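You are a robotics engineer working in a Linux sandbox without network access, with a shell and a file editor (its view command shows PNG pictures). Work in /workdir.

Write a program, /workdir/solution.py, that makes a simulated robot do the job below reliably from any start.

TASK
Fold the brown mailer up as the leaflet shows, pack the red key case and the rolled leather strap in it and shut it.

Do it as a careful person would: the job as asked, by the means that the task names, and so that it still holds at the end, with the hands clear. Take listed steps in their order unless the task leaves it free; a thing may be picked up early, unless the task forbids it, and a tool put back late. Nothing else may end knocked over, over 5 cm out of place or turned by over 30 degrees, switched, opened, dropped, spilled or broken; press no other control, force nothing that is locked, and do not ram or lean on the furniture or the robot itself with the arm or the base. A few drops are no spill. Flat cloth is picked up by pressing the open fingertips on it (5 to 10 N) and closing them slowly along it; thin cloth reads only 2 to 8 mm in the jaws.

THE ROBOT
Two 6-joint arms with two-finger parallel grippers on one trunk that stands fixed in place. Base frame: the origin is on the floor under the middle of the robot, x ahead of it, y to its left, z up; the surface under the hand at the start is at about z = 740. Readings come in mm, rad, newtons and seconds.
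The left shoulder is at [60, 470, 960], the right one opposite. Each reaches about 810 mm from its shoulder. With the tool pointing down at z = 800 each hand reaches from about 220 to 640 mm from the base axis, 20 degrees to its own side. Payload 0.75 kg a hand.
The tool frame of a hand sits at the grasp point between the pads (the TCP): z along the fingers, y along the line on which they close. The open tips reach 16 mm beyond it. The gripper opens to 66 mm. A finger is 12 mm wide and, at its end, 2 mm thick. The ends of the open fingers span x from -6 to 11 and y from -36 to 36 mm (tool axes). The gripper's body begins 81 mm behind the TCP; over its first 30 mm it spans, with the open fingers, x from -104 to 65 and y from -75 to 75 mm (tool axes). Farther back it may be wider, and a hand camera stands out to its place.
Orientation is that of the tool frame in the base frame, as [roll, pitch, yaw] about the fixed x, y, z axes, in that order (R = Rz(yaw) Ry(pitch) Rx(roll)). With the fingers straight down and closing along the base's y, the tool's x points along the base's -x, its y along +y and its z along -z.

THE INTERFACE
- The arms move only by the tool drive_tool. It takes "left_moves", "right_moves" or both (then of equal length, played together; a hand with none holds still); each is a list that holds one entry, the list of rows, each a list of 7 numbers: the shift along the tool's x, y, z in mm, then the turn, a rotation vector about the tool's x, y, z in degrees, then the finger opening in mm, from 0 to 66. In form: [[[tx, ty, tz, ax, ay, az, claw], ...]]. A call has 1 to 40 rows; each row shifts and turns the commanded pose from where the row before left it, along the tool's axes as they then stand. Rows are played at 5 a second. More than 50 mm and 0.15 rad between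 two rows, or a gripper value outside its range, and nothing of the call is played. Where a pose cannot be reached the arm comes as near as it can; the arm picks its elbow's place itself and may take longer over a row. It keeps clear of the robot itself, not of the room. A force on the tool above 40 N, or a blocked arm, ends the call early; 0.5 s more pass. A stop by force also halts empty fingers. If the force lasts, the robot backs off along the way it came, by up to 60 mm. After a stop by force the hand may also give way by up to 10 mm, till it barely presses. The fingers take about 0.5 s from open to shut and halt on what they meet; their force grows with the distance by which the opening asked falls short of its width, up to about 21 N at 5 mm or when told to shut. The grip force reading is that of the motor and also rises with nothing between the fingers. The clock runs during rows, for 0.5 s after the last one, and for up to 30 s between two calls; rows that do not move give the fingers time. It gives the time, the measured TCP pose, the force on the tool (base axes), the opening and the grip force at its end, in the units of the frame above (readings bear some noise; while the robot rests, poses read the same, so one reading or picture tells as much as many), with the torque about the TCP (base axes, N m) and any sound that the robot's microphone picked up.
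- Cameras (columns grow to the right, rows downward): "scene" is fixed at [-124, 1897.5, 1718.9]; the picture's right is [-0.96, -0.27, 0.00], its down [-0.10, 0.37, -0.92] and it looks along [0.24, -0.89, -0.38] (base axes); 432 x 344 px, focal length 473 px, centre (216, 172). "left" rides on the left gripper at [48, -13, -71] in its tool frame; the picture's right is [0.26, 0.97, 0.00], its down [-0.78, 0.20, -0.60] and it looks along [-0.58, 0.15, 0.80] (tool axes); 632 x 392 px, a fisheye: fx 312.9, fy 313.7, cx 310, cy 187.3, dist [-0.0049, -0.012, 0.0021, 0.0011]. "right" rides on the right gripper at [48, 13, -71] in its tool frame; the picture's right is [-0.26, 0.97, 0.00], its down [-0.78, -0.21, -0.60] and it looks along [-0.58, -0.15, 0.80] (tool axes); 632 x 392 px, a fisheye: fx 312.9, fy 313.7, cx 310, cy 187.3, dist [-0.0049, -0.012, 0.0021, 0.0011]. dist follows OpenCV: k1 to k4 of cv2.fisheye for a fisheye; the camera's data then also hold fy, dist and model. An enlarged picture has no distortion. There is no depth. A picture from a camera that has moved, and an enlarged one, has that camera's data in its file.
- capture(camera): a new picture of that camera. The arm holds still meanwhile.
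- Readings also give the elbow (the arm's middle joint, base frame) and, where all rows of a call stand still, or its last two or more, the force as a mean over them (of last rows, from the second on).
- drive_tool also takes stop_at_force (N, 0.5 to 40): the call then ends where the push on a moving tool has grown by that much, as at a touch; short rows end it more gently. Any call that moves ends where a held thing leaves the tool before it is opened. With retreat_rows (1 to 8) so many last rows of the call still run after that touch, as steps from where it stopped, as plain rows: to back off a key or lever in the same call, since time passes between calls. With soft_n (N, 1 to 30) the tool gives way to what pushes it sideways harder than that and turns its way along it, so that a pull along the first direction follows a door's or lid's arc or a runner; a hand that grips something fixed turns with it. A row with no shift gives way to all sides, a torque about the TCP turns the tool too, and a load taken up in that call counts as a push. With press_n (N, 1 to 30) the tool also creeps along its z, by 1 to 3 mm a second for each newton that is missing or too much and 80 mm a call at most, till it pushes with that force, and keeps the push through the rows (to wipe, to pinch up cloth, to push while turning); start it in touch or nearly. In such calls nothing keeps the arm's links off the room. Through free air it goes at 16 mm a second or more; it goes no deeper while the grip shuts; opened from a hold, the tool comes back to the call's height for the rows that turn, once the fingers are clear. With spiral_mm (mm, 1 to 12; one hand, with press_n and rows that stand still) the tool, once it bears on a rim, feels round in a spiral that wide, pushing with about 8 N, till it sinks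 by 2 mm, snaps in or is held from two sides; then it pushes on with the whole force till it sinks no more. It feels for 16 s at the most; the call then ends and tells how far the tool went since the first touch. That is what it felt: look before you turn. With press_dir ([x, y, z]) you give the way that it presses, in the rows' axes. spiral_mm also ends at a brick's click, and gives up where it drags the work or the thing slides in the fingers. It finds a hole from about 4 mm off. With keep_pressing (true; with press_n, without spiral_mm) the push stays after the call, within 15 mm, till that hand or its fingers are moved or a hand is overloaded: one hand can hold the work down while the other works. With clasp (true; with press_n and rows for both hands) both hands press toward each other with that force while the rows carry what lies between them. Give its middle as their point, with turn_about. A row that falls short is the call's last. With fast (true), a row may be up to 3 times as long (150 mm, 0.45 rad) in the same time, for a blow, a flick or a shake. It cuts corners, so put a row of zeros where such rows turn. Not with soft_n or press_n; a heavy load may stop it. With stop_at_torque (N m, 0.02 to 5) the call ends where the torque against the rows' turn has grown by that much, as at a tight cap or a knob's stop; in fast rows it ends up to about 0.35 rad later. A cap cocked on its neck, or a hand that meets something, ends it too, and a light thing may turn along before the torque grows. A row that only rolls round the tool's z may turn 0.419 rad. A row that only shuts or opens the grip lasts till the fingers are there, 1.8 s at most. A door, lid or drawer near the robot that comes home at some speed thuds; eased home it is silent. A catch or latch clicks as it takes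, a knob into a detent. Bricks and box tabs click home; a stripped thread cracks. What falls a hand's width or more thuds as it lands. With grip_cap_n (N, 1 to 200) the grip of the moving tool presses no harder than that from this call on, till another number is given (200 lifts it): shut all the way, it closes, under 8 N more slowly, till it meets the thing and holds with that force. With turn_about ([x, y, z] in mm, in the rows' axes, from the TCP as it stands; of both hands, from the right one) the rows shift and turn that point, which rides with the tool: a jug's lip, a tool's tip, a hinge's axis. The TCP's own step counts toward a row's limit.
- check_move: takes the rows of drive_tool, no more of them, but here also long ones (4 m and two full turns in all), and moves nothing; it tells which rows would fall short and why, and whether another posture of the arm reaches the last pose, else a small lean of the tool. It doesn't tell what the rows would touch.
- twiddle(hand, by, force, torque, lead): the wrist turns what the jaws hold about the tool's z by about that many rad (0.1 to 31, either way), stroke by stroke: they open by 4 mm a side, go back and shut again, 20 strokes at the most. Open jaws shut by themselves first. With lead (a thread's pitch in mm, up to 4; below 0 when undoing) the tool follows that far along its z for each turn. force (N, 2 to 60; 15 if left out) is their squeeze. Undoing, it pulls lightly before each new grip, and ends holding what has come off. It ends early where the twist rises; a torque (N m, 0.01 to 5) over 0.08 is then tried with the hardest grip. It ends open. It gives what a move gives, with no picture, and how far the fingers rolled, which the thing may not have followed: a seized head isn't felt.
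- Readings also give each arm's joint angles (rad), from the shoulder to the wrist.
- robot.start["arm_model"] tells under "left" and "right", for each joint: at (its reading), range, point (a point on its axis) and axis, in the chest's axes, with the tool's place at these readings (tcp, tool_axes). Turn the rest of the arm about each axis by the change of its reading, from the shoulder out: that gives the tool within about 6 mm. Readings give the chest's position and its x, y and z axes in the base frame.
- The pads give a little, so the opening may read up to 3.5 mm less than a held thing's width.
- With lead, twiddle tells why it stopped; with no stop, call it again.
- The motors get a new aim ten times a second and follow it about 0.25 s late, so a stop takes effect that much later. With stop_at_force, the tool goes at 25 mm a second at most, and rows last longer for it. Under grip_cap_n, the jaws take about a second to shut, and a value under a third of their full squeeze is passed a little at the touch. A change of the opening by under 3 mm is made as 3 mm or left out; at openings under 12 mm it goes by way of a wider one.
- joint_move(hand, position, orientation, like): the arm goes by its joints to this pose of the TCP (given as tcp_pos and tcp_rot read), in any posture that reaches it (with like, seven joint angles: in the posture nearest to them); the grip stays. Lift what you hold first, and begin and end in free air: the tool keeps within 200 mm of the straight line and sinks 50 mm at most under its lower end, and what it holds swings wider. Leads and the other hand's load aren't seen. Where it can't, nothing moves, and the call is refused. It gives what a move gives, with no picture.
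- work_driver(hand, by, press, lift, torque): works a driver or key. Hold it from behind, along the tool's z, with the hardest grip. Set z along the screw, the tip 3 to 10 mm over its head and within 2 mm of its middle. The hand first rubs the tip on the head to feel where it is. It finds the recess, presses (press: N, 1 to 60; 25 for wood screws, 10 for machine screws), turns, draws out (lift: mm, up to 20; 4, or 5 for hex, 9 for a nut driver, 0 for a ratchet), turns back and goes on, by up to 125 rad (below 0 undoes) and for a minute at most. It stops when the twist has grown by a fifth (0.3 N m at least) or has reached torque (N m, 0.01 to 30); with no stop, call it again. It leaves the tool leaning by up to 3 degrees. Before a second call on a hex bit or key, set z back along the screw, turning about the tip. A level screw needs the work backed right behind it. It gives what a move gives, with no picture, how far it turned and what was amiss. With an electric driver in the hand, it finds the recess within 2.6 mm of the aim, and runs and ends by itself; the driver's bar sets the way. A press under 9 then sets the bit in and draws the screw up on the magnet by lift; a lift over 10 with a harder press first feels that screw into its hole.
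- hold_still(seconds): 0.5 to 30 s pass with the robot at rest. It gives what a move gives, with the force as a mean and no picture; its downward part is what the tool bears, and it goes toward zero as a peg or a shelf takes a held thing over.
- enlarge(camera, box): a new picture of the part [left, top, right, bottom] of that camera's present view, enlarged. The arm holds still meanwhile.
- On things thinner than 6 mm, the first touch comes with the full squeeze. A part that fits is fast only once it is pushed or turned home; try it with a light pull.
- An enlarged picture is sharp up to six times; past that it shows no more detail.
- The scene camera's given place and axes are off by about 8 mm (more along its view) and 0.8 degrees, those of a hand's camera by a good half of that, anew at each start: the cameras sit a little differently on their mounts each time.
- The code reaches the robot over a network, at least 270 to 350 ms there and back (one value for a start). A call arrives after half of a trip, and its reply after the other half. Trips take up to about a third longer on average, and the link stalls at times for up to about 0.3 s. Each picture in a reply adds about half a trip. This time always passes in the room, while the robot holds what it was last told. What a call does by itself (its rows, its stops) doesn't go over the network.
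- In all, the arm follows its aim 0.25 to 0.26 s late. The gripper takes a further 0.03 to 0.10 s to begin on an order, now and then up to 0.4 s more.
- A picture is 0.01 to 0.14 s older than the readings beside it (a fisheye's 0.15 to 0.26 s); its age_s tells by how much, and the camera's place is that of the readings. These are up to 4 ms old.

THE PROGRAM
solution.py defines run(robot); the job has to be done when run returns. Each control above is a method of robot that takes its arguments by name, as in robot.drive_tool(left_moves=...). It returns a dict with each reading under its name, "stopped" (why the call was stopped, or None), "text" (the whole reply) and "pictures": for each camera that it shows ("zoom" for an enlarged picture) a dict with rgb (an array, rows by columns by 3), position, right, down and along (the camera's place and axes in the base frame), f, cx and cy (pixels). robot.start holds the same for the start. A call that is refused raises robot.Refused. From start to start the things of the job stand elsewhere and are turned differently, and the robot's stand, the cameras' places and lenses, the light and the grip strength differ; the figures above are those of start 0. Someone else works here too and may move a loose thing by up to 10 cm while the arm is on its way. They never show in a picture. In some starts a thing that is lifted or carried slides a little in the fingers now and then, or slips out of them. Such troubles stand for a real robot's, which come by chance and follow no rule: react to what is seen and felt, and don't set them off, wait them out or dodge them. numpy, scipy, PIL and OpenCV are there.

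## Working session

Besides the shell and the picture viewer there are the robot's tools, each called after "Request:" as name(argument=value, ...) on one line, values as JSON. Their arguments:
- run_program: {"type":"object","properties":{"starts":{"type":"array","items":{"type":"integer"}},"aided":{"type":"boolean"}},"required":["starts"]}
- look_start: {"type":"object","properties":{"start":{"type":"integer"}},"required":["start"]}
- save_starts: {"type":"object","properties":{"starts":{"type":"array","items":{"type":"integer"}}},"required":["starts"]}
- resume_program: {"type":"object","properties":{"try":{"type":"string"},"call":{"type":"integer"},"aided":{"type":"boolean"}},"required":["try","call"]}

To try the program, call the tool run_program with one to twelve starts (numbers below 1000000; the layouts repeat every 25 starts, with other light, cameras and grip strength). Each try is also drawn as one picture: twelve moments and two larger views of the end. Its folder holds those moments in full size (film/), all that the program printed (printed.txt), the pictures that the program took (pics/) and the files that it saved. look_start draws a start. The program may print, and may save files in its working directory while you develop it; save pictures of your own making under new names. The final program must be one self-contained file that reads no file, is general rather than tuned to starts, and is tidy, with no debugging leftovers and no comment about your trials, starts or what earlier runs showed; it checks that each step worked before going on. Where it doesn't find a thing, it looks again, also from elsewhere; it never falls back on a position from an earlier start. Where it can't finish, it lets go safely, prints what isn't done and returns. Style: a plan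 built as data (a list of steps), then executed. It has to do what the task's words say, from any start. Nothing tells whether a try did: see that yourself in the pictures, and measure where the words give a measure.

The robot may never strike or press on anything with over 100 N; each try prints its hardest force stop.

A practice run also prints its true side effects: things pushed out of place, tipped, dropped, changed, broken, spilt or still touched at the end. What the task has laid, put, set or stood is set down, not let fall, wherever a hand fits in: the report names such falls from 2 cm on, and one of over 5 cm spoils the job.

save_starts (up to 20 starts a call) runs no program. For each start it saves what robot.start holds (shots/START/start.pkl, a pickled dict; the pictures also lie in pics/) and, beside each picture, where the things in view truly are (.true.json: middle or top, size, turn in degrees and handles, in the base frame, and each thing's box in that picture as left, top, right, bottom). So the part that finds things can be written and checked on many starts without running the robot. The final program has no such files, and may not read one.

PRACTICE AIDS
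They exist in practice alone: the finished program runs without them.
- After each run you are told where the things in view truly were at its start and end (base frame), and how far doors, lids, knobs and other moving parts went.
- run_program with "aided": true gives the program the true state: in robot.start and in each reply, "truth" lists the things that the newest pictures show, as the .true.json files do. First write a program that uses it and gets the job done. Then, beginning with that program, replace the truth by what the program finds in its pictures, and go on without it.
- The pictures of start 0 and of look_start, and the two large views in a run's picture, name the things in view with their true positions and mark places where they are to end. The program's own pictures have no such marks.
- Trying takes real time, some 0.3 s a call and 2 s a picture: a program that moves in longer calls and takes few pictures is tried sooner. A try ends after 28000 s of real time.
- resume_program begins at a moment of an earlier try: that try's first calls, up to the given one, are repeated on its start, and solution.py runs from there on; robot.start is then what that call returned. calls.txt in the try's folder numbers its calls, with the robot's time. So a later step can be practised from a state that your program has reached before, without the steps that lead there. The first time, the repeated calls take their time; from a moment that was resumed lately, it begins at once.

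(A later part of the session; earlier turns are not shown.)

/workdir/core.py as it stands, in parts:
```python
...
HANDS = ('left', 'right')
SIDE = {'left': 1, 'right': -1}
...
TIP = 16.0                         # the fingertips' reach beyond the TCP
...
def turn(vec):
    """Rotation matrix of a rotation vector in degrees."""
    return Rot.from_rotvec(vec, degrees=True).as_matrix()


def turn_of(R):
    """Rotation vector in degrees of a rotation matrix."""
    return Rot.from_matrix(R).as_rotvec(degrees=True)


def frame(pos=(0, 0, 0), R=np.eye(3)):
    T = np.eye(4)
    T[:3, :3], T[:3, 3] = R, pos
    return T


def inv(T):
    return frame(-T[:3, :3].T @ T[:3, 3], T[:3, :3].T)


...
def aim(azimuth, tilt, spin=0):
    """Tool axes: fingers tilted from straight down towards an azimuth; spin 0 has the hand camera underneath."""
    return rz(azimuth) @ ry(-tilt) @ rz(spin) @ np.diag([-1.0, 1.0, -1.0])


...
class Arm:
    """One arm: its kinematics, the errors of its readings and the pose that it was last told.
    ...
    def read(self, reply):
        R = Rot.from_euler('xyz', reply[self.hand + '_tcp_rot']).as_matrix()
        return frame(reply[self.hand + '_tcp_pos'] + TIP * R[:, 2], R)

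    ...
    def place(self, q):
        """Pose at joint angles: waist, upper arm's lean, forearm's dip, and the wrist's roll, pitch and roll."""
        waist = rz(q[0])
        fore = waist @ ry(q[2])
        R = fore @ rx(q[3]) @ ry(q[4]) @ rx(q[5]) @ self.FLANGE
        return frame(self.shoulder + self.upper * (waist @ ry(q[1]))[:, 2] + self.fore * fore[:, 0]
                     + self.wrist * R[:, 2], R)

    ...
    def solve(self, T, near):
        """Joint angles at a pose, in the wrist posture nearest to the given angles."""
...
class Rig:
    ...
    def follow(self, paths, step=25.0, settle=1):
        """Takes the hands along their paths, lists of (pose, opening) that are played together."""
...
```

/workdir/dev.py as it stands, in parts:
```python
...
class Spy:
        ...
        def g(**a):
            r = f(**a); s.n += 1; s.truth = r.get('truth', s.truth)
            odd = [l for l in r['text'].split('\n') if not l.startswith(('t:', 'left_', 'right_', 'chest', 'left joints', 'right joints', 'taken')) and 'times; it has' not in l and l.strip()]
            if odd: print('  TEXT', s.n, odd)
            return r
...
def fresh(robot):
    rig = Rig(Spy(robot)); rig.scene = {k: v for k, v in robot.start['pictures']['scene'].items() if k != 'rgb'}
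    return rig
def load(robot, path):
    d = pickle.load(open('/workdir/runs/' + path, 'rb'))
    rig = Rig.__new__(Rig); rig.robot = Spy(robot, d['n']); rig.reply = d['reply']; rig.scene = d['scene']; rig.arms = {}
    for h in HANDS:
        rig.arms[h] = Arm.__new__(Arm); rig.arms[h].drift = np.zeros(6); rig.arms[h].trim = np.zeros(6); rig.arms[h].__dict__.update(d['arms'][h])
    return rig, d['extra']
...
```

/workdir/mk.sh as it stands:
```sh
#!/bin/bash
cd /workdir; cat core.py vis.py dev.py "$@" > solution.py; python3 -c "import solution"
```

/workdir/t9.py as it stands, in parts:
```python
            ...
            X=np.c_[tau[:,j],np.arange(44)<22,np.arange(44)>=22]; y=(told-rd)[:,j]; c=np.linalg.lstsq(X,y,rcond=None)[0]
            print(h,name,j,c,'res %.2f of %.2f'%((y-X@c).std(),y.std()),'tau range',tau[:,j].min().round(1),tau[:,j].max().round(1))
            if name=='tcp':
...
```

Request:
resume_program(try="008_start13", call=36)

```text
start 13: the program ran to its end; ended at 86 s after 43 calls; force stops 0; side effects: none; picture: runs/015_start13/film.png
truly, at the start (base frame, mm): brown mailer middle [320.0, -93.0, 741.0], turned -85.0 degrees; red key case middle [383.0, -435.0, 748.0], turned 19.0 degrees; brown mailer inside top [324.0, -93.0, 743.0], turned -85.0 degrees; rolled leather strap middle [370.0, 283.0, 751.0], turned -90.0 degrees; brown mailer right inner wall middle [337.0, -281.0, 741.0], turned to 0.0 degrees (shut 90.0, open 0.0); brown mailer right wall top middle [334.0, -247.0, 741.0], turned to 0.0 degrees (shut 90.0, open 0.0); brown mailer right outer wall middle [331.0, -213.0, 741.0], turned to -0.0 degrees (shut 90.0, open 0.0); brown mailer right back ear middle [414.0, -193.0, 741.0],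 turned to 0.0 degrees (shut 90.0, open 0.0); brown mailer left back ear middle [393.0, 23.0, 741.0], turned to 0.0 degrees (shut 90.0, open 0.0); brown mailer left outer wall middle [308.0, 26.0, 741.0], turned to -0.0 degrees (shut 90.0, open 0.0); brown mailer left wall top middle [305.0, 61.0, 741.0], turned to 0.0 degrees (shut 90.0, open 0.0); brown mailer right front ear middle [246.0, -209.0, 741.0], turned to -0.0 degrees (shut 90.0, open 0.0); brown mailer left inner wall middle [302.0, 95.0, 741.0], turned to 0.0 degrees (shut 90.0, open 0.0); brown mailer left lid wing middle [479.0, 23.0, 741.0], turned to 0.0 degrees (shut 90.0, open 0.0); brown mailer back wall middle [405.0, -85.0, 741.0], turned to -0.0 degrees (shut 90.0, open 0.0); brown mailer left front ear middle [226.0, 7.0, 741.0], turned to -0.0 degrees (shut 90.0, open 0.0)
truly, at the end (base frame, mm): brown mailer middle [320.0, -93.0, 741.0], turned -85.0 degrees; red key case middle [383.0, -435.0, 748.0], turned 19.0 degrees; brown mailer inside top [324.0, -93.0, 743.0], turned -85.0 degrees; rolled leather strap middle [370.0, 283.0, 751.0], turned -90.0 degrees; brown mailer right inner wall middle [337.0, -281.0, 741.0], turned to 0.0 degrees (shut 90.0, open 0.0); brown mailer right wall top middle [334.0, -247.0, 741.0], turned to 0.0 degrees (shut 90.0, open 0.0); brown mailer right outer wall middle [331.0, -213.0, 741.0], turned to -0.0 degrees (shut 90.0, open 0.0); brown mailer right front ear middle [246.0, -209.0, 741.0], turned to -0.0 degrees (shut 90.0, open 0.0); brown mailer right back ear middle [414.0, -193.0, 741.0], turned to 0.0 degrees (shut 90.0, open 0.0); brown mailer left inner wall middle [302.0, 95.0, 741.0], turned to 0.0 degrees (shut 90.0, open 0.0); brown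 mailer front wall middle [235.0, -101.0, 741.0], turned to 0.0 degrees (shut 90.0, open 0.0); brown mailer right lid wing middle [498.0, -177.0, 741.0], turned to 0.0 degrees (shut 90.0, open 0.0); brown mailer back wall middle [405.0, -85.0, 741.0], turned to -0.0 degrees (shut 90.0, open 0.0); brown mailer left wall top middle [305.0, 61.0, 741.0], turned to 0.0 degrees (shut 90.0, open 0.0); brown mailer left outer wall middle [308.0, 26.0, 741.0], turned to -0.0 degrees (shut 90.0, open 0.0); brown mailer lid middle [488.0, -77.0, 741.0], turned to -0.0 degrees (shut 90.0, open 0.0)
truly, parts that move: brown mailer right inner wall turns from 90 (shut) to 0 (open) degrees: 0 at the start, 0 to 0 on the way, 0 at the end; brown mailer right wall top turns from 90 (shut) to 0 (open) degrees: 0 at the start, 0 to 0 on the way, 0 at the end; brown mailer right outer wall turns from 90 (shut) to 0 (open) degrees: -0 at the start, -0 to -0 on the way, -0 at the end; brown mailer right back ear turns from 90 (shut) to 0 (open) degrees: 0 at the start, 0 to 0 on the way, 0 at the end; brown mailer left back ear turns from 90 (shut) to 0 (open) degrees: 0 at the start, 0 to 0 on the way, 0 at the end; brown mailer left outer wall turns from 90 (shut) to 0 (open) degrees: -0 at the start, -0 to -0 on the way, -0 at the end; brown mailer left wall top turns from 90 (shut) to 0 (open) degrees: 0 at the start, 0 to 0 on the way, 0 at the end; brown mailer right front ear turns from 90 (shut) to 0 (open) degrees: -0 at the start, -0 to -0 on the way, -0 at the end
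right hand would fall short: row 14, 15, 16, 17, 18, 19, 20, 21, 22, 23, 24, 25, 26 (row 14: the arm would meet the robot's body; short by 6.0 mm and 0.0 rad; no clear posture reaches the last pose from here)
vert s0 [(226, True), (178, True), (226, True)]
vert s90 [(242, True), (178, True), (242, True)]
vert s90 open [(242, True), (178, True), (242, True)]
vert s180 [(194, True), (178, True), (194, True)]
az0 t15 s90 [(266, True), (194, True), (266, True)]
az0 t30 s90 [(290, True), (210, True), (290, True)]
az0 t30 s0 [(274, True), (202, True), (274, True)]
az0 t45 s90 [(314, True), (298, True), (314, True)]
az90 t30 s-90 [(234, True), (186, True), (234, True)]
az90 t45 s0 [(242, True), (194, True), (242, True)]
az60 t45 s0 [(330, False), (330, False), (290, False)]
az180 t20 s-90 [(170, True), (170, True), (170, True)]
vert s90 None every row is in reach
vert s0 None every row is in reach
t15 s90 None every row is in reach
t30 s90 None every row is in reach
t30 s0 None every row is in reach
t45 s0 None every row is in reach
t45 s90 None every row is in reach
```

```bash
cd /workdir
cat > e6.py <<'EOF'
def run(robot):
    rig=fresh(robot); rng=np.random.default_rng(1); log=[]
    Arm.SLACK=np.zeros(6)
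    def rec(tag):
        log.append(dict(tag=tag,t=rig.reply['t'],**{h:dict(cmd=rig.arms[h].joints.copy(),got=rig.arms[h].solve(rig.arms[h].read(rig.reply),rig.arms[h].joints),F=rig.reply[h+'_ft_force'],M=rig.reply[h+'_wrist_torque'],J=rig.reply[h+'_joint angles']) for h in HANDS}))
    for x,y,tilt,spin in [(380,150,0,0),(400,110,40,-90),(300,280,10,0),(480,120,35,0)]:
        cur={h:frame((x,SIDE[h]*y,830),aim(-SIDE[h]*65,tilt,-SIDE[h]*spin)) for h in HANDS}; home=dict(cur)
        rig.follow({h:[(cur[h],0)] for h in HANDS},step=30); rec('big')
        rig.reply=rig.robot.hold_still(seconds=3); rec('hold')
        for k in range(26):
            size=rng.choice([1,2,4,8,16,30])
            for h in HANDS:
                d=rng.normal(size=3); d/=np.linalg.norm(d)
                if d@(cur[h]-home[h])[:3,3]>5: d=-d
                cur[h]=frame(cur[h][:3,3]+size*d,cur[h][:3,:3])
            st=rng.choice([3,8,25])
            rig.follow({h:[(cur[h],0)] for h in HANDS},step=st,settle=0); rec('s%d v%d'%(size,st))
            if k%6==5: rig.reply=rig.robot.hold_still(seconds=2); rec('hold')
    pickle.dump(log,open('log.pkl','wb'))
EOF
./mk.sh e6.py
```

```text
(no output)
```

Request:
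run_program(starts=[13,4])

```text
start 13: the program ran to its end; ended at 220 s after 128 calls; force stops 0; side effects: none; picture: runs/016_start13/film.png
truly, at the start (base frame, mm): brown mailer middle [320.0, -93.0, 741.0], turned -85.0 degrees; red key case middle [383.0, -435.0, 748.0], turned 19.0 degrees; brown mailer inside top [324.0, -93.0, 743.0], turned -85.0 degrees; rolled leather strap middle [370.0, 283.0, 751.0], turned -90.0 degrees; brown mailer right inner wall middle [337.0, -281.0, 741.0], turned to 0.0 degrees (shut 90.0, open 0.0); brown mailer right wall top middle [334.0, -247.0, 741.0], turned to 0.0 degrees (shut 90.0, open 0.0); brown mailer right outer wall middle [331.0, -213.0, 741.0], turned to -0.0 degrees (shut 90.0, open 0.0); brown mailer right back ear middle [414.0, -193.0, 741.0], turned to 0.0 degrees (shut 90.0, open 0.0); brown mailer left back ear middle [393.0, 23.0, 741.0], turned to 0.0 degrees (shut 90.0, open 0.0); brown mailer left outer wall middle [308.0, 26.0, 741.0], turned to -0.0 degrees (shut 90.0, open 0.0); brown mailer left wall top middle [305.0, 61.0, 741.0], turned to 0.0 degrees (shut 90.0, open 0.0); brown mailer right front ear middle [246.0, -209.0, 741.0], turned to -0.0 degrees (shut 90.0, open 0.0); brown mailer left inner wall middle [302.0, 95.0, 741.0], turned to 0.0 degrees (shut 90.0, open 0.0); brown mailer left lid wing middle [479.0, 23.0, 741.0], turned to 0.0 degrees (shut 90.0, open 0.0); brown mailer back wall middle [405.0, -85.0, 741.0], turned to -0.0 degrees (shut 90.0, open 0.0); brown mailer left front ear middle [226.0, 7.0, 741.0], turned to -0.0 degrees (shut 90.0, open 0.0)
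truly, at the end (base frame, mm): brown mailer middle [320.0, -93.0, 741.0], turned -85.0 degrees; red key case middle [383.0, -435.0, 748.0], turned 19.0 degrees; brown mailer inside top [324.0, -93.0, 743.0], turned -85.0 degrees; rolled leather strap middle [370.0, 283.0, 751.0], turned -90.0 degrees; brown mailer lid middle [488.0, -77.0, 741.0], turned to -0.0 degrees (shut 90.0, open 0.0); brown mailer back wall middle [405.0, -85.0, 741.0], turned to -0.0 degrees (shut 90.0, open 0.0); brown mailer left lid wing middle [479.0, 23.0, 741.0], turned to 0.0 degrees (shut 90.0, open 0.0); brown mailer right lid wing middle [498.0, -177.0, 741.0], turned to 0.0 degrees (shut 90.0, open 0.0); brown mailer right back ear middle [414.0, -193.0, 741.0], turned to 0.0 degrees (shut 90.0, open 0.0); brown mailer tuck flap middle [568.0, -70.0, 741.0], turned to -0.0 degrees (shut 90.0, open 0.0); brown mailer left back ear middle [393.0, 23.0, 741.0], turned to 0.0 degrees (shut 90.0, open 0.0); brown mailer right outer wall middle [331.0, -213.0, 741.0], turned to -0.0 degrees (shut 90.0, open 0.0); brown mailer right wall top middle [334.0, -247.0, 741.0], turned to 0.0 degrees (shut 90.0, open 0.0); brown mailer left inner wall middle [302.0, 95.0, 741.0], turned to 0.0 degrees (shut 90.0, open 0.0); brown mailer left wall top middle [305.0, 61.0, 741.0], turned to 0.0 degrees (shut 90.0, open 0.0); brown mailer left outer wall middle [308.0, 26.0, 741.0], turned to -0.0 degrees (shut 90.0, open 0.0)
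truly, parts that move: brown mailer right inner wall turns from 90 (shut) to 0 (open) degrees: 0 at the start, 0 to 0 on the way, 0 at the end; brown mailer right wall top turns from 90 (shut) to 0 (open) degrees: 0 at the start, 0 to 0 on the way, 0 at the end; brown mailer right outer wall turns from 90 (shut) to 0 (open) degrees: -0 at the start, -0 to -0 on the way, -0 at the end; brown mailer right back ear turns from 90 (shut) to 0 (open) degrees: 0 at the start, 0 to 0 on the way, 0 at the end; brown mailer left back ear turns from 90 (shut) to 0 (open) degrees: 0 at the start, 0 to 0 on the way, 0 at the end; brown mailer left outer wall turns from 90 (shut) to 0 (open) degrees: -0 at the start, -0 to -0 on the way, -0 at the end; brown mailer left wall top turns from 90 (shut) to 0 (open) degrees: 0 at the start, 0 to 0 on the way, 0 at the end; brown mailer right front ear turns from 90 (shut) to 0 (open) degrees: -0 at the start, -0 to -0 on the way, -0 at the end

start 4: the program ran to its end; ended at 217 s after 128 calls; force stops 0; side effects: none; picture: runs/016_start4/film.png
truly, at the start (base frame, mm): brown mailer middle [367.0, -119.0, 741.0], turned -107.0 degrees; red key case middle [349.0, -371.0, 748.0], turned -9.0 degrees; brown mailer inside top [370.0, -120.0, 743.0], turned -107.0 degrees; rolled leather strap middle [370.0, 283.0, 751.0], turned -90.0 degrees; brown mailer left front ear middle [317.0, 10.0, 741.0], turned to -0.0 degrees (shut 90.0, open 0.0); brown mailer left wall top middle [411.0, 30.0, 741.0], turned to 0.0 degrees (shut 90.0, open 0.0); brown mailer left inner wall middle [421.0, 63.0, 741.0], turned to 0.0 degrees (shut 90.0, open 0.0); brown mailer left outer wall middle [401.0, -4.0,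 741.0], turned to -0.0 degrees (shut 90.0, open 0.0); brown mailer left back ear middle [478.0, -39.0, 741.0], turned to 0.0 degrees (shut 90.0, open 0.0); brown mailer front wall middle [285.0, -94.0, 741.0], turned to 0.0 degrees (shut 90.0, open 0.0); brown mailer back wall middle [449.0, -143.0, 741.0], turned to -0.0 degrees (shut 90.0, open 0.0); brown mailer right outer wall middle [332.0, -234.0, 741.0], turned to -0.0 degrees (shut 90.0, open 0.0); brown mailer right wall top middle [322.0, -267.0, 741.0], turned to 0.0 degrees (shut 90.0, open 0.0); brown mailer right back ear middle [416.0, -247.0, 741.0], turned to 0.0 degrees (shut 90.0, open 0.0); brown mailer left lid wing middle [558.0, -71.0, 741.0], turned to 0.0 degrees (shut 90.0, open 0.0); brown mailer right inner wall middle [312.0, -300.0, 741.0], turned to 0.0 degrees (shut 90.0, open 0.0)
truly, at the end (base frame, mm): brown mailer middle [367.0, -119.0, 741.0], turned -107.0 degrees; red key case middle [349.0, -371.0, 748.0], turned -9.0 degrees; brown mailer inside top [370.0, -120.0, 743.0], turned -107.0 degrees; rolled leather strap middle [370.0, 283.0, 751.0], turned -90.0 degrees; brown mailer left inner wall middle [421.0, 63.0, 741.0], turned to 0.0 degrees (shut 90.0, open 0.0); brown mailer back wall middle [449.0, -143.0, 741.0], turned to -0.0 degrees (shut 90.0, open 0.0); brown mailer lid middle [529.0, -167.0, 741.0], turned to -0.0 degrees (shut 90.0, open 0.0); brown mailer left back ear middle [478.0, -39.0, 741.0], turned to 0.0 degrees (shut 90.0, open 0.0); brown mailer left wall top middle [411.0, 30.0, 741.0], turned to 0.0 degrees (shut 90.0, open 0.0); brown mailer left lid wing middle [558.0, -71.0, 741.0], turned to 0.0 degrees (shut 90.0, open 0.0); brown mailer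 left outer wall middle [401.0, -4.0, 741.0], turned to -0.0 degrees (shut 90.0, open 0.0); brown mailer right back ear middle [416.0, -247.0, 741.0], turned to 0.0 degrees (shut 90.0, open 0.0); brown mailer tuck flap middle [606.0, -190.0, 741.0], turned to -0.0 degrees (shut 90.0, open 0.0); brown mailer right lid wing middle [500.0, -263.0, 741.0], turned to 0.0 degrees (shut 90.0, open 0.0); brown mailer right outer wall middle [332.0, -234.0, 741.0], turned to -0.0 degrees (shut 90.0, open 0.0); brown mailer left front ear middle [317.0, 10.0, 741.0], turned to -0.0 degrees (shut 90.0, open 0.0)
truly, parts that move: brown mailer left front ear turns from 90 (shut) to 0 (open) degrees: -0 at the start, -0 to -0 on the way, -0 at the end; brown mailer left wall top turns from 90 (shut) to 0 (open) degrees: 0 at the start, 0 to 0 on the way, 0 at the end; brown mailer left inner wall turns from 90 (shut) to 0 (open) degrees: 0 at the start, 0 to 0 on the way, 0 at the end; brown mailer left outer wall turns from 90 (shut) to 0 (open) degrees: -0 at the start, -0 to -0 on the way, -0 at the end; brown mailer left back ear turns from 90 (shut) to 0 (open) degrees: 0 at the start, 0 to 0 on the way, 0 at the end; brown mailer front wall turns from 90 (shut) to 0 (open) degrees: 0 at the start, 0 to 0 on the way, 0 at the end; brown mailer back wall turns from 90 (shut) to 0 (open) degrees: -0 at the start, -0 to -0 on the way, -0 at the end; brown mailer right outer wall turns from 90 (shut) to 0 (open) degrees: -0 at the start, -0 to -0 on the way, -0 at the end
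```

```bash
ls /workdir/runs
```

```text
003_start2
004_start13
005_start11
005_start13
006_start0
006_start11
007_start0
007_start13
008_start13
009_start13
010_start13
011_start13
012_start13
013_start13
014_start13
015_start13
016_start13
016_start4
```

```bash
cd /workdir && cat > t10.py <<'EOF'
import pickle, numpy as np, sys
np.set_printoptions(precision=2, suppress=True, linewidth=200, formatter={'float':lambda x:'%5.2f'%x})
M=np.eye(6)+np.outer(np.eye(6)[2],np.eye(6)[1]); Mi=np.linalg.inv(M)
log=pickle.load(open('runs/016_start13/log.pkl','rb'))
prev=None
for l in log[:48]:
    d=l['right']
    if prev is not None:
        print('%-8s'%l['tag'],'dcmd',Mi@(d['cmd']-prev['cmd']),'err',Mi@(d['got']-d['cmd']),'F',np.round(d['F']).astype(int))
    prev=d
EOF
python3 t10.py
```

```text
hold     dcmd [ 0.00  0.00  0.00  0.00  0.00  0.00] err [-0.15  0.06 -0.44 -0.28  0.96  0.49] F [-4 -5  1]
s4 v8    dcmd [-0.14  0.73 -0.86  0.00  0.13 -0.14] err [-0.01 -0.16  0.01 -0.28  0.74  0.52] F [-7 -6  2]
s2 v8    dcmd [-0.25 -0.01  0.10  0.00 -0.09 -0.25] err [ 0.11 -0.04 -0.04 -0.26  0.61  0.47] F [-6 -5  2]
s1 v3    dcmd [ 0.06 -0.15  0.26  0.00 -0.11  0.06] err [ 0.06  0.16 -0.47 -0.30  0.76  0.44] F [-2 -1  3]
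s1 v3    dcmd [ 0.08 -0.10  0.23  0.00 -0.13  0.08] err [-0.03  0.23 -0.63 -0.26  0.75  0.32] F [-2 -1  2]
s16 v3   dcmd [ 1.56  1.01 -2.81  0.00  1.81  1.56] err [-0.15 -0.01 -0.00 -0.20  0.25  0.16] F [-7 -8  0]
s4 v3    dcmd [-0.33 -0.21  0.78  0.00 -0.58 -0.33] err [ 0.19  0.22 -0.80 -0.28  0.68  0.54] F [2 2 2]
hold     dcmd [ 0.00  0.00  0.00  0.00  0.00  0.00] err [ 0.17  0.18 -0.65 -0.28  0.57  0.53] F [1 1 3]
s16 v3   dcmd [-0.98 -2.26  1.29  0.00  0.98 -0.98] err [ 0.33  1.56 -0.91 -0.27  0.29  0.68] F [ 8  9 -4]
s1 v25   dcmd [ 0.08  0.10 -0.01  0.00 -0.09  0.08] err [ 0.24  1.42 -0.84 -0.27  0.37  0.59] F [ 7  7 -4]
s16 v25  dcmd [ 0.30  2.03 -0.17  0.00 -1.86  0.30] err [-0.07  0.10 -0.73 -0.25  0.97  0.28] F [-2 -4  2]
s4 v25   dcmd [-0.47 -0.28  0.37  0.00 -0.09 -0.47] err [ 0.23  0.34 -0.76 -0.25  0.77  0.58] F [4 4 1]
s1 v8    dcmd [ 0.06  0.17 -0.22  0.00  0.05  0.06] err [ 0.16  0.16 -0.50 -0.25  0.68  0.56] F [-1 -1  2]
s30 v25  dcmd [-2.47 -0.54  4.95  0.00 -4.41 -2.47] err [ 0.12  0.79 -1.06 -0.21  0.94  0.51] F [5 5 0]
hold     dcmd [ 0.00  0.00  0.00  0.00  0.00  0.00] err [ 0.16  0.75 -0.85 -0.35  0.73  0.52] F [5 5 0]
s2 v3    dcmd [ 0.01  0.01 -0.40  0.00  0.38  0.01] err [ 0.14  0.71 -0.44 -0.35  0.36  0.50] F [ 0  1 -2]
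s8 v8    dcmd [ 0.66 -0.97  1.70  0.00 -0.73  0.66] err [-0.02  1.32 -0.88 -0.31  0.76  0.26] F [ 9  7 -4]
s1 v25   dcmd [ 0.05 -0.05 -0.11  0.00  0.16  0.05] err [-0.08  1.33 -0.70 -0.31  0.56  0.21] F [ 8  8 -4]
s30 v8   dcmd [ 2.23  4.35 -6.43  0.00  2.09  2.23] err [-0.04 -0.20  0.07 -0.21  0.37  0.29] F [-7 -7  1]
s30 v25  dcmd [-2.31 -1.59 -2.28  0.00  3.87 -2.31] err [ 0.20  1.38 -0.23 -0.39  0.44  0.67] F [-1 -1 -4]
s2 v8    dcmd [ 0.13  0.33 -0.43  0.00  0.10  0.13] err [ 0.05  1.02 -0.25 -0.33  0.54  0.55] F [-3 -2 -3]
hold     dcmd [ 0.00  0.00  0.00  0.00  0.00  0.00] err [ 0.04  0.98 -0.35 -0.28  0.56  0.51] F [-1  0 -4]
s1 v3    dcmd [ 0.10  0.07 -0.02  0.00 -0.06  0.10] err [-0.05  0.93 -0.40 -0.28  0.67  0.42] F [-2 -2 -3]
s1 v25   dcmd [ 0.05 -0.01  0.18  0.00 -0.17  0.05] err [-0.09  0.85 -0.51 -0.35  0.70  0.42] F [-2 -2 -1]
s1 v8    dcmd [ 0.12 -0.05  0.02  0.00  0.03  0.12] err [-0.19  0.96 -0.60 -0.35  0.69  0.32] F [ 1  1 -1]
s16 v8   dcmd [-0.48 -1.09  4.05  0.00 -2.97 -0.48] err [ 0.28  1.35 -0.84 -0.34  0.79  0.62] F [ 8  8 -3]
s30 v8   dcmd [ 2.49 -4.33  4.95  0.00 -0.62  2.49] err [-0.26  1.50 -0.88 -0.25  0.58  0.04] F [ 8  8 -4]
s8 v8    dcmd [ 0.45  1.06 -2.01  0.00  0.95  0.45] err [-0.19  0.40  0.28 -0.27  0.27  0.06] F [-5 -4 -2]
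hold     dcmd [ 0.00  0.00  0.00  0.00  0.00  0.00] err [-0.09  0.41  0.13 -0.39  0.32  0.22] F [-4 -3 -3]
s16 v8   dcmd [ 0.18  1.78  0.50  0.00 -2.28  0.18] err [-0.22 -0.05 -0.40 -0.26  0.80  0.14] F [-4 -4  2]
s8 v25   dcmd [-0.44  1.04 -2.05  0.00  1.02 -0.44] err [ 0.18 -0.07 -0.00 -0.34  0.28  0.53] F [-8 -7  0]
big      dcmd [-5.97 -7.66 22.61 73.05 -40.49 17.06] err [-0.22  1.05 -0.52 -0.48  0.31  0.08] F [ 7  5 -5]
hold     dcmd [ 0.00  0.00  0.00  0.00  0.00  0.00] err [-0.23  0.97 -0.42 -0.44  0.31  0.03] F [ 6  4 -4]
s16 v3   dcmd [ 0.82  1.48  1.43 10.14 -1.13 -9.90] err [-0.36 -0.41 -0.52 -0.74  0.34  0.43] F [2 0 3]
s30 v25  dcmd [-2.57  0.31 -4.99 -15.44  2.85 14.12] err [ 0.07 -0.21  0.36  0.49 -0.15 -0.48] F [-6 -6  2]
s1 v8    dcmd [-0.02 -0.17  0.21  0.12 -0.00 -0.14] err [ 0.09  0.01 -0.05 -0.57  0.00  0.31] F [-5 -3  2]
s2 v3    dcmd [ 0.27 -0.15  0.19  0.11 -0.19  0.09] err [-0.21  0.16 -0.17  0.07  0.19 -0.47] F [-3 -2  1]
s1 v8    dcmd [-0.10 -0.04  0.17  0.37  0.02 -0.47] err [-0.07  0.19 -0.35 -0.36  0.08  0.18] F [0 0 1]
s1 v25   dcmd [ 0.13 -0.09  0.11  0.06 -0.09  0.03] err [-0.20  0.26 -0.44 -0.40  0.17  0.13] F [ 2  2 -2]
hold     dcmd [ 0.00  0.00  0.00  0.00  0.00  0.00] err [-0.23  0.26 -0.38 -0.23  0.26 -0.00] F [ 2  3 -2]
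s1 v3    dcmd [ 0.01 -0.16  0.23  0.18 -0.03 -0.18] err [-0.22  0.43 -0.66 -0.91  0.29  0.68] F [ 2  2 -1]
s2 v25   dcmd [-0.24 -0.24  0.18 -0.17  0.18  0.00] err [ 0.02  0.65 -0.80 -0.69  0.11  0.64] F [ 4  5 -2]
s1 v3    dcmd [-0.09 -0.15  0.06 -0.23  0.09  0.18] err [ 0.17  0.80 -0.66 -0.26 -0.14  0.14] F [ 6  4 -4]
s8 v8    dcmd [ 1.21 -0.23  0.15 -0.35 -0.74  1.28] err [-0.19  1.01 -0.78 -0.48  0.42  0.35] F [ 6  4 -4]
s1 v3    dcmd [ 0.10 -0.15  0.14 -0.03 -0.06  0.10] err [-0.32  1.15 -0.91 -0.44  0.50  0.20] F [ 6  5 -2]
s8 v3    dcmd [ 0.49  0.42  1.02  4.37 -0.81 -4.19] err [-0.30  0.74 -0.96 -1.01  0.41  0.79] F [ 6  4 -2]
hold     dcmd [ 0.00  0.00  0.00  0.00  0.00  0.00] err [-0.23  0.70 -0.90 -1.33  0.28  1.24] F [ 4  4 -2]
```

```bash
cd /workdir && cat > t11.py <<'EOF'
import pickle, numpy as np, sys
exec(open('core.py').read())
np.set_printoptions(precision=2, suppress=True, linewidth=200, formatter={'float':lambda x:'%5.2f'%x})
M=Arm.MOTORS; Mi=np.linalg.inv(M)
for st in (13,4):
  start=pickle.load(open('shots/%d/start.pkl'%st,'rb'))
  log=pickle.load(open('runs/016_start%d/log.pkl'%st,'rb'))
  for h in HANDS:
    arm=Arm(h,start); T0=arm.told; R0=arm.read(start)
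    print(st,h,'start read-told',(R0-T0)[:3,3],turn_of(R0[:3,:3]@T0[:3,:3].T))
    cmd=np.array([l[h]['cmd'] for l in log]); got=np.array([l[h]['got'] for l in log])
    def J(q):
        A=arm.place(q)@frame((0,0,-TIP)); out=[]
        for k in range(6):
            B=arm.place(q+M[:,k]*0.01)@frame((0,0,-TIP)); out.append(np.r_[(B-A)[:3,3]/1000,np.radians(turn_of(B[:3,:3]@A[:3,:3].T))]/np.radians(0.01))
        return np.array(out)
    tau=np.array([J(l[h]['got'])@np.r_[l[h]['F'],l[h]['M']] for l in log])
    ok=np.array([abs(g[4])>25 for g in got])
    def errs(x):
        E=frame(T0[:3,3]+x[:3],turn(x[3:6]))@frame(-T0[:3,3])
        return np.array([Mi@(g-arm.solve(E@arm.place(c),c)) for c,g in zip(cmd,got)])
    def res(x): return (errs(x)-tau*x[6:12])[ok].ravel()
    f=least_squares(res,np.zeros(12),loss='soft_l1',f_scale=0.1)
    e=errs(f.x)
    print(' E',f.x[:6],'deg/Nm',f.x[6:],'res',f.fun.reshape(-1,6).std(0))
    for k in range(4):
        s=slice(32*k,32*k+32); print('  seg',k,'lo',np.percentile(e[s],8,axis=0),'hi',np.percentile(e[s],92,axis=0),'resmean',(e-tau*f.x[6:])[s].mean(0))
EOF
python3 t11.py
```

```text
13 left start read-told [ 0.09 -0.09  0.20] [ 0.04  0.02 -0.01]
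 E [-0.93  0.84  2.05 -0.47  0.06 -0.09] deg/Nm [ 0.14  0.30  0.19  0.19 -0.05 -2.02] res [ 0.20  0.52  0.26  0.26  0.29  0.26]
  seg 0 lo [-0.22 -0.54 -0.69 -0.06 -0.07 -0.17] hi [ 0.31  1.09  0.46  0.10  0.53  0.36] resmean [ 0.04  0.26 -0.13 -0.00  0.15  0.10]
  seg 1 lo [-0.21 -0.59 -0.70  0.25 -0.15 -1.15] hi [ 0.12  0.79  0.44  1.11  0.29 -0.28] resmean [-0.06  0.02 -0.13  0.69  0.06 -0.74]
  seg 2 lo [-0.30 -0.83 -0.25 -0.58 -0.46 -0.37] hi [ 0.27  0.24  0.79  0.25  0.20  0.38] resmean [ 0.03 -0.32  0.25 -0.05 -0.17  0.05]
  seg 3 lo [-0.34 -0.53 -0.51 -0.35 -0.36 -0.56] hi [ 0.17  1.23  0.69  0.54  0.55  0.32] resmean [-0.07  0.15  0.08  0.02  0.04 -0.04]
13 right start read-told [ 0.11 -0.29  0.10] [ 0.03 -0.02 -0.06]
 E [ 1.12  1.52  0.42 -0.11 -0.15 -0.07] deg/Nm [ 0.22  0.25  0.18 -0.34  0.02 -0.21] res [ 0.17  0.53  0.18  0.23  0.26  0.31]
  seg 0 lo [-0.23 -0.36 -0.34 -0.14  0.05 -0.06] hi [ 0.19  1.11  0.62  0.01  0.70  0.39] resmean [-0.02  0.20  0.05 -0.05  0.37  0.20]
  seg 1 lo [-0.35 -0.30 -0.59 -0.86  0.04 -1.28] hi [ 0.07  1.08  0.41  0.90  0.54  0.63] resmean [-0.13  0.34  0.01  0.11  0.32 -0.30]
  seg 2 lo [-0.26 -0.54 -0.46 -0.20 -0.22 -0.43] hi [ 0.25  0.68  0.62  0.18  0.20  0.26] resmean [-0.00 -0.18  0.03 -0.01 -0.03 -0.06]
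  seg 3 lo [-0.12 -0.24 -0.64 -0.24 -0.15 -0.74] hi [ 0.26  1.40  0.49  0.80  0.39  0.23] resmean [ 0.04  0.29 -0.10  0.20  0.11 -0.18]
4 left start read-told [-0.00 -0.10  0.00] [-0.01  0.02 -0.00]
 E [-0.56  0.12  1.84 -0.37  0.01  0.02] deg/Nm [ 0.16  0.37  0.16 -0.30 -0.03 -3.07] res [ 0.18  0.50  0.23  0.20  0.26  0.29]
  seg 0 lo [-0.15 -0.51 -0.59 -0.04 -0.16 -0.39] hi [ 0.31  1.18  0.38  0.06  0.44  0.17] resmean [ 0.08  0.30 -0.02  0.03  0.06 -0.08]
  seg 1 lo [-0.15 -0.54 -0.43 -0.31 -0.01 -0.86] hi [ 0.17  0.84  0.31  0.69  0.50  0.33] resmean [-0.01 -0.00 -0.04  0.25  0.23 -0.33]
  seg 2 lo [-0.24 -0.88 -0.18 -0.35 -0.49 -0.20] hi [ 0.27  0.23  0.69  0.08  0.10  0.50] resmean [ 0.01 -0.30  0.25 -0.12 -0.19  0.10]
  seg 3 lo [-0.33 -0.43 -0.45 -0.34 -0.25 -0.65] hi [ 0.13  1.30  0.60  0.44  0.46  0.35] resmean [-0.09  0.17  0.01  0.11  0.14 -0.15]
4 right start read-told [-0.00 -0.19  0.10] [ 0.03  0.01  0.01]
 E [ 0.94  1.43  0.71  0.15 -0.19  0.11] deg/Nm [ 0.18  0.23  0.18  0.03 -0.04 -1.95] res [ 0.18  0.56  0.26  0.25  0.28  0.30]
  seg 0 lo [-0.21 -0.62 -0.41 -0.12 -0.30  0.07] hi [ 0.18  1.20  1.09  0.01  0.52  0.47] resmean [-0.04  0.11  0.26 -0.06  0.10  0.27]
  seg 1 lo [-0.16 -0.27 -0.43 -0.59 -0.26 -0.18] hi [ 0.24  1.06  0.51  0.35  0.14  0.68] resmean [ 0.04  0.37  0.01 -0.18 -0.00  0.21]
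  seg 2 lo [-0.28 -0.50 -0.33 -0.02 -0.37 -0.65] hi [ 0.28  0.65  0.65  0.71  0.22  0.21] resmean [-0.00 -0.14  0.08  0.28 -0.08 -0.17]
  seg 3 lo [-0.13 -0.16 -0.70 -0.38 -0.18 -0.20] hi [ 0.32  1.57  0.42  0.20  0.53  0.54] resmean [ 0.08  0.40 -0.20 -0.13  0.21  0.13]
```

```bash
cd /workdir && cat > t12.py <<'EOF'
import pickle, numpy as np, sys
exec(open('core.py').read())
np.set_printoptions(precision=2, suppress=True, linewidth=200, formatter={'float':lambda x:'%5.2f'%x})
M=Arm.MOTORS; Mi=np.linalg.inv(M)
for st in (13,4):
  start=pickle.load(open('shots/%d/start.pkl'%st,'rb'))
  log=pickle.load(open('runs/016_start%d/log.pkl'%st,'rb'))
  for h in HANDS:
    arm=Arm(h,start); T0=arm.told
    cmd=np.array([l[h]['cmd'] for l in log]); got=np.array([l[h]['got'] for l in log])
    e=(got-cmd)@Mi.T; d=np.diff(np.vstack([arm.joints,cmd]),axis=0)@Mi.T
    seg=np.repeat(np.arange(4),32); hold=np.array([l['tag']=='hold' for l in log])
    out=[]
    for j in (0,1,2,4):
        def model(x):
            p=0; o=[]
            for k in range(len(e)):
                w=x[4+seg[k]]
                p=np.clip(p-d[k,j],-w,w)*(1-x[8]*hold[k]); o.append(p+x[seg[k]])
            return np.array(o)
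        f=least_squares(lambda x:model(x)-e[:,j],np.r_[np.zeros(4),np.ones(4)*.3,0.1])
        print(st,h[0],j,'mid',f.x[:4],'half',f.x[4:8],'creep %.2f'%f.x[8],'res %.2f'%f.fun.std())
    if st==13 and h=='left':
        for s in range(4):
            q=cmd[32*s:32*s+32].mean(0); T=arm.place(q); print(q,'reach',np.linalg.norm((T[:3,3]-150*T[:3,2]-arm.shoulder)[:2]))
EOF
python3 t12.py
```

```text
13 l 0 mid [ 0.06 -0.01  0.19 -0.06] half [ 0.20  0.12  0.18  0.18] creep 0.42 res 0.11
13 l 1 mid [-0.09 -0.07 -0.49  0.21] half [ 0.76  0.78  0.52  0.85] creep 0.21 res 0.10
13 l 2 mid [ 0.20  0.09  0.58  0.32] half [ 0.51  0.45  0.45  0.45] creep 0.17 res 0.16
13 l 4 mid [-0.08  0.28 -0.40  0.07] half [ 0.19  0.15  0.10  0.24] creep -0.34 res 0.18
[-45.09 39.95 30.28  0.00 59.72 19.91] reach 455.5089962238012
[-37.91 31.13 45.72 -66.67 18.69 -3.04] reach 405.5682631241572
[-36.38 10.94 44.51 -8.05 36.96 34.73] reach 282.0687624731678
[-32.71 43.10 36.96 -40.22 28.38 64.02] reach 481.06249673338175
13 r 0 mid [ 0.03 -0.09  0.16  0.12] half [ 0.17  0.16  0.17  0.17] creep 0.28 res 0.11
13 r 1 mid [ 0.69  0.49  0.28  0.81] half [ 0.71  0.72  0.51  0.77] creep 0.10 res 0.11
13 r 2 mid [-0.47 -0.38 -0.32 -0.59] half [ 0.41  0.50  0.51  0.50] creep 0.34 res 0.14
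13 r 4 mid [ 0.58  0.10  0.02  0.16] half [ 0.22  0.20  0.15  0.18] creep 0.37 res 0.10
4 l 0 mid [ 0.09 -0.00  0.06 -0.11] half [ 0.17  0.11  0.14  0.15] creep 0.48 res 0.10
4 l 1 mid [ 0.01 -0.06 -0.47  0.24] half [ 0.72  0.70  0.51  0.80] creep 0.18 res 0.10
4 l 2 mid [ 0.17  0.13  0.48  0.22] half [ 0.39  0.33  0.37  0.43] creep 0.34 res 0.14
4 l 4 mid [-0.10  0.31 -0.36  0.12] half [ 0.20  0.17  0.09  0.18] creep -0.02 res 0.15
4 r 0 mid [ 0.04  0.09  0.08  0.17] half [ 0.16  0.13  0.10  0.17] creep 0.15 res 0.10
4 r 1 mid [ 0.51  0.45  0.30  0.88] half [ 0.83  0.69  0.51  0.79] creep 0.08 res 0.10
4 r 2 mid [-0.20 -0.37 -0.25 -0.69] half [ 0.50  0.46  0.49  0.48] creep 0.46 res 0.21
4 r 4 mid [ 0.19  0.00 -0.16  0.31] half [ 0.15  0.15  0.21  0.30] creep 0.51 res 0.17
```

```bash
cd /workdir && cat > t13.py <<'EOF'
import pickle, numpy as np, sys
exec(open('core.py').read())
np.set_printoptions(precision=2, suppress=True, linewidth=200, formatter={'float':lambda x:'%5.2f'%x})
M=Arm.MOTORS; Mi=np.linalg.inv(M)
D=[]
for st in (13,4):
  start=pickle.load(open('shots/%d/start.pkl'%st,'rb'))
  log=pickle.load(open('runs/016_start%d/log.pkl'%st,'rb'))
  for h in HANDS:
    arm=Arm(h,start); T0=arm.told; print(st,h,T0[:3,3],arm.joints)
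    cmd=np.array([l[h]['cmd'] for l in log]); got=np.array([l[h]['got'] for l in log])
    d=np.diff(np.vstack([arm.joints,cmd]),axis=0)@Mi.T
    Tc=np.array([arm.place(q) for q in cmd]); Pg=np.array([arm.place(q)[:3,3] for q in got])
    J=np.array([[(arm.place(q+M[:,k]*0.01)-T)[:3,3]/0.01 for k in range(6)] for q,T in zip(cmd,Tc)])
    reach=np.linalg.norm((Tc[:,:3,3]-150*Tc[:,:3,2]-arm.shoulder)[:,:2],axis=1)
    el=reach-306*np.sin(np.radians(cmd[:,1])); hz=np.einsum('ij,ij->i',Tc[:,:2,2],np.c_[np.cos(np.radians(cmd[:,0])),np.sin(np.radians(cmd[:,0]))])
    D.append((d,Tc,Pg,J,reach,el,hz,T0,np.array([l['tag']=='hold' for l in log])))
def resid(x,mode):
    out=[]
    for i,(d,Tc,Pg,J,reach,el,hz,T0,hold) in enumerate(D):
        p=np.zeros(6); E=x[10+6*i:16+6*i]
        for k in range(len(d)):
            w=np.array([x[0],x[1]+x[2]*(reach[k]-430)/100,x[3],x[4],x[4],x[4]])
            p=np.clip(p-d[k],-w,w)
            e=p+[0,x[5]+x[6]*(reach[k]-430)/100,x[7]+x[8]*(el[k]-250)/100,0,x[9]*hz[k],0]
            if mode=='joint': e=e+E
            P=Tc[k,:3,3]+e@J[k]
            if mode!='joint': P=P+E[:3]*5+(mode=='E')*np.cross(np.radians(E[3:]),P-T0[:3,3])
            if not hold[k]: out.append(P-Pg[k])
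    return np.r_[np.concatenate(out),x[10:]*2]
for mode in ('joint','E','shift'):
    f=least_squares(resid,np.r_[.15,.75,.15,.45,.15,np.zeros(5+24)],args=(mode,),max_nfev=15)
    print(mode,f.x[:10],'rms',f.fun[:-24].reshape(-1,3).std(0),'max',abs(f.fun[:-24]).reshape(-1,3).max(0)); print(f.x[10:].reshape(4,6))
EOF
python3 t13.py
```

```text
13 left [350.65 30.34 1013.80] [-56.54 52.56 -16.19  0.02 107.21 -56.21]
13 right [354.70 -275.70 989.30] [33.32 11.49 10.49  0.10 80.30 33.15]
4 left [347.85 49.92 953.10] [-55.57 44.17  2.01 -0.01 88.96 -55.19]
4 right [349.94 -228.78 1046.40] [39.83 15.26 -1.36 -0.13 92.20 39.80]
joint [ 0.15  0.72  0.13  0.40  0.14  0.32  0.17 -0.15  0.21 -0.46] rms [ 0.87  0.90  1.06] max [ 4.52  5.65  3.94]
[[-0.25 -0.33  0.25  0.31  0.24  0.00]
 [-0.01  0.31 -0.22 -0.14  0.34 -0.00]
 [-0.26 -0.28  0.23  0.46  0.25 -0.00]
 [ 0.14  0.30 -0.25 -0.06  0.30  0.00]]
E [ 0.14  0.73  0.15  0.40  0.16 -0.56  0.35  1.23  0.31 -0.12] rms [ 0.85  0.86  0.89] max [ 5.27  5.83  4.36]
[[ 0.81 -0.31  0.73 -0.93  0.29 -0.16]
 [ 1.02  1.12 -0.15 -0.44 -0.38  0.24]
 [ 0.75 -0.57  0.50 -0.70  0.25 -0.14]
 [ 0.98  1.16 -0.22 -0.10 -0.16  0.30]]
shift [ 0.14  0.73  0.15  0.39  0.15 -0.62  0.33  1.12  0.30  0.06] rms [ 0.87  0.91  1.03] max [ 5.49  5.87  4.38]
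[[ 0.61 -0.81  0.06  0.00 -0.00  0.00]
 [ 1.04  0.78 -0.47 -0.00  0.00  0.00]
 [ 0.61 -0.78 -0.02  0.00 -0.00  0.00]
 [ 0.94  1.01 -0.42  0.00  0.00  0.00]]
```

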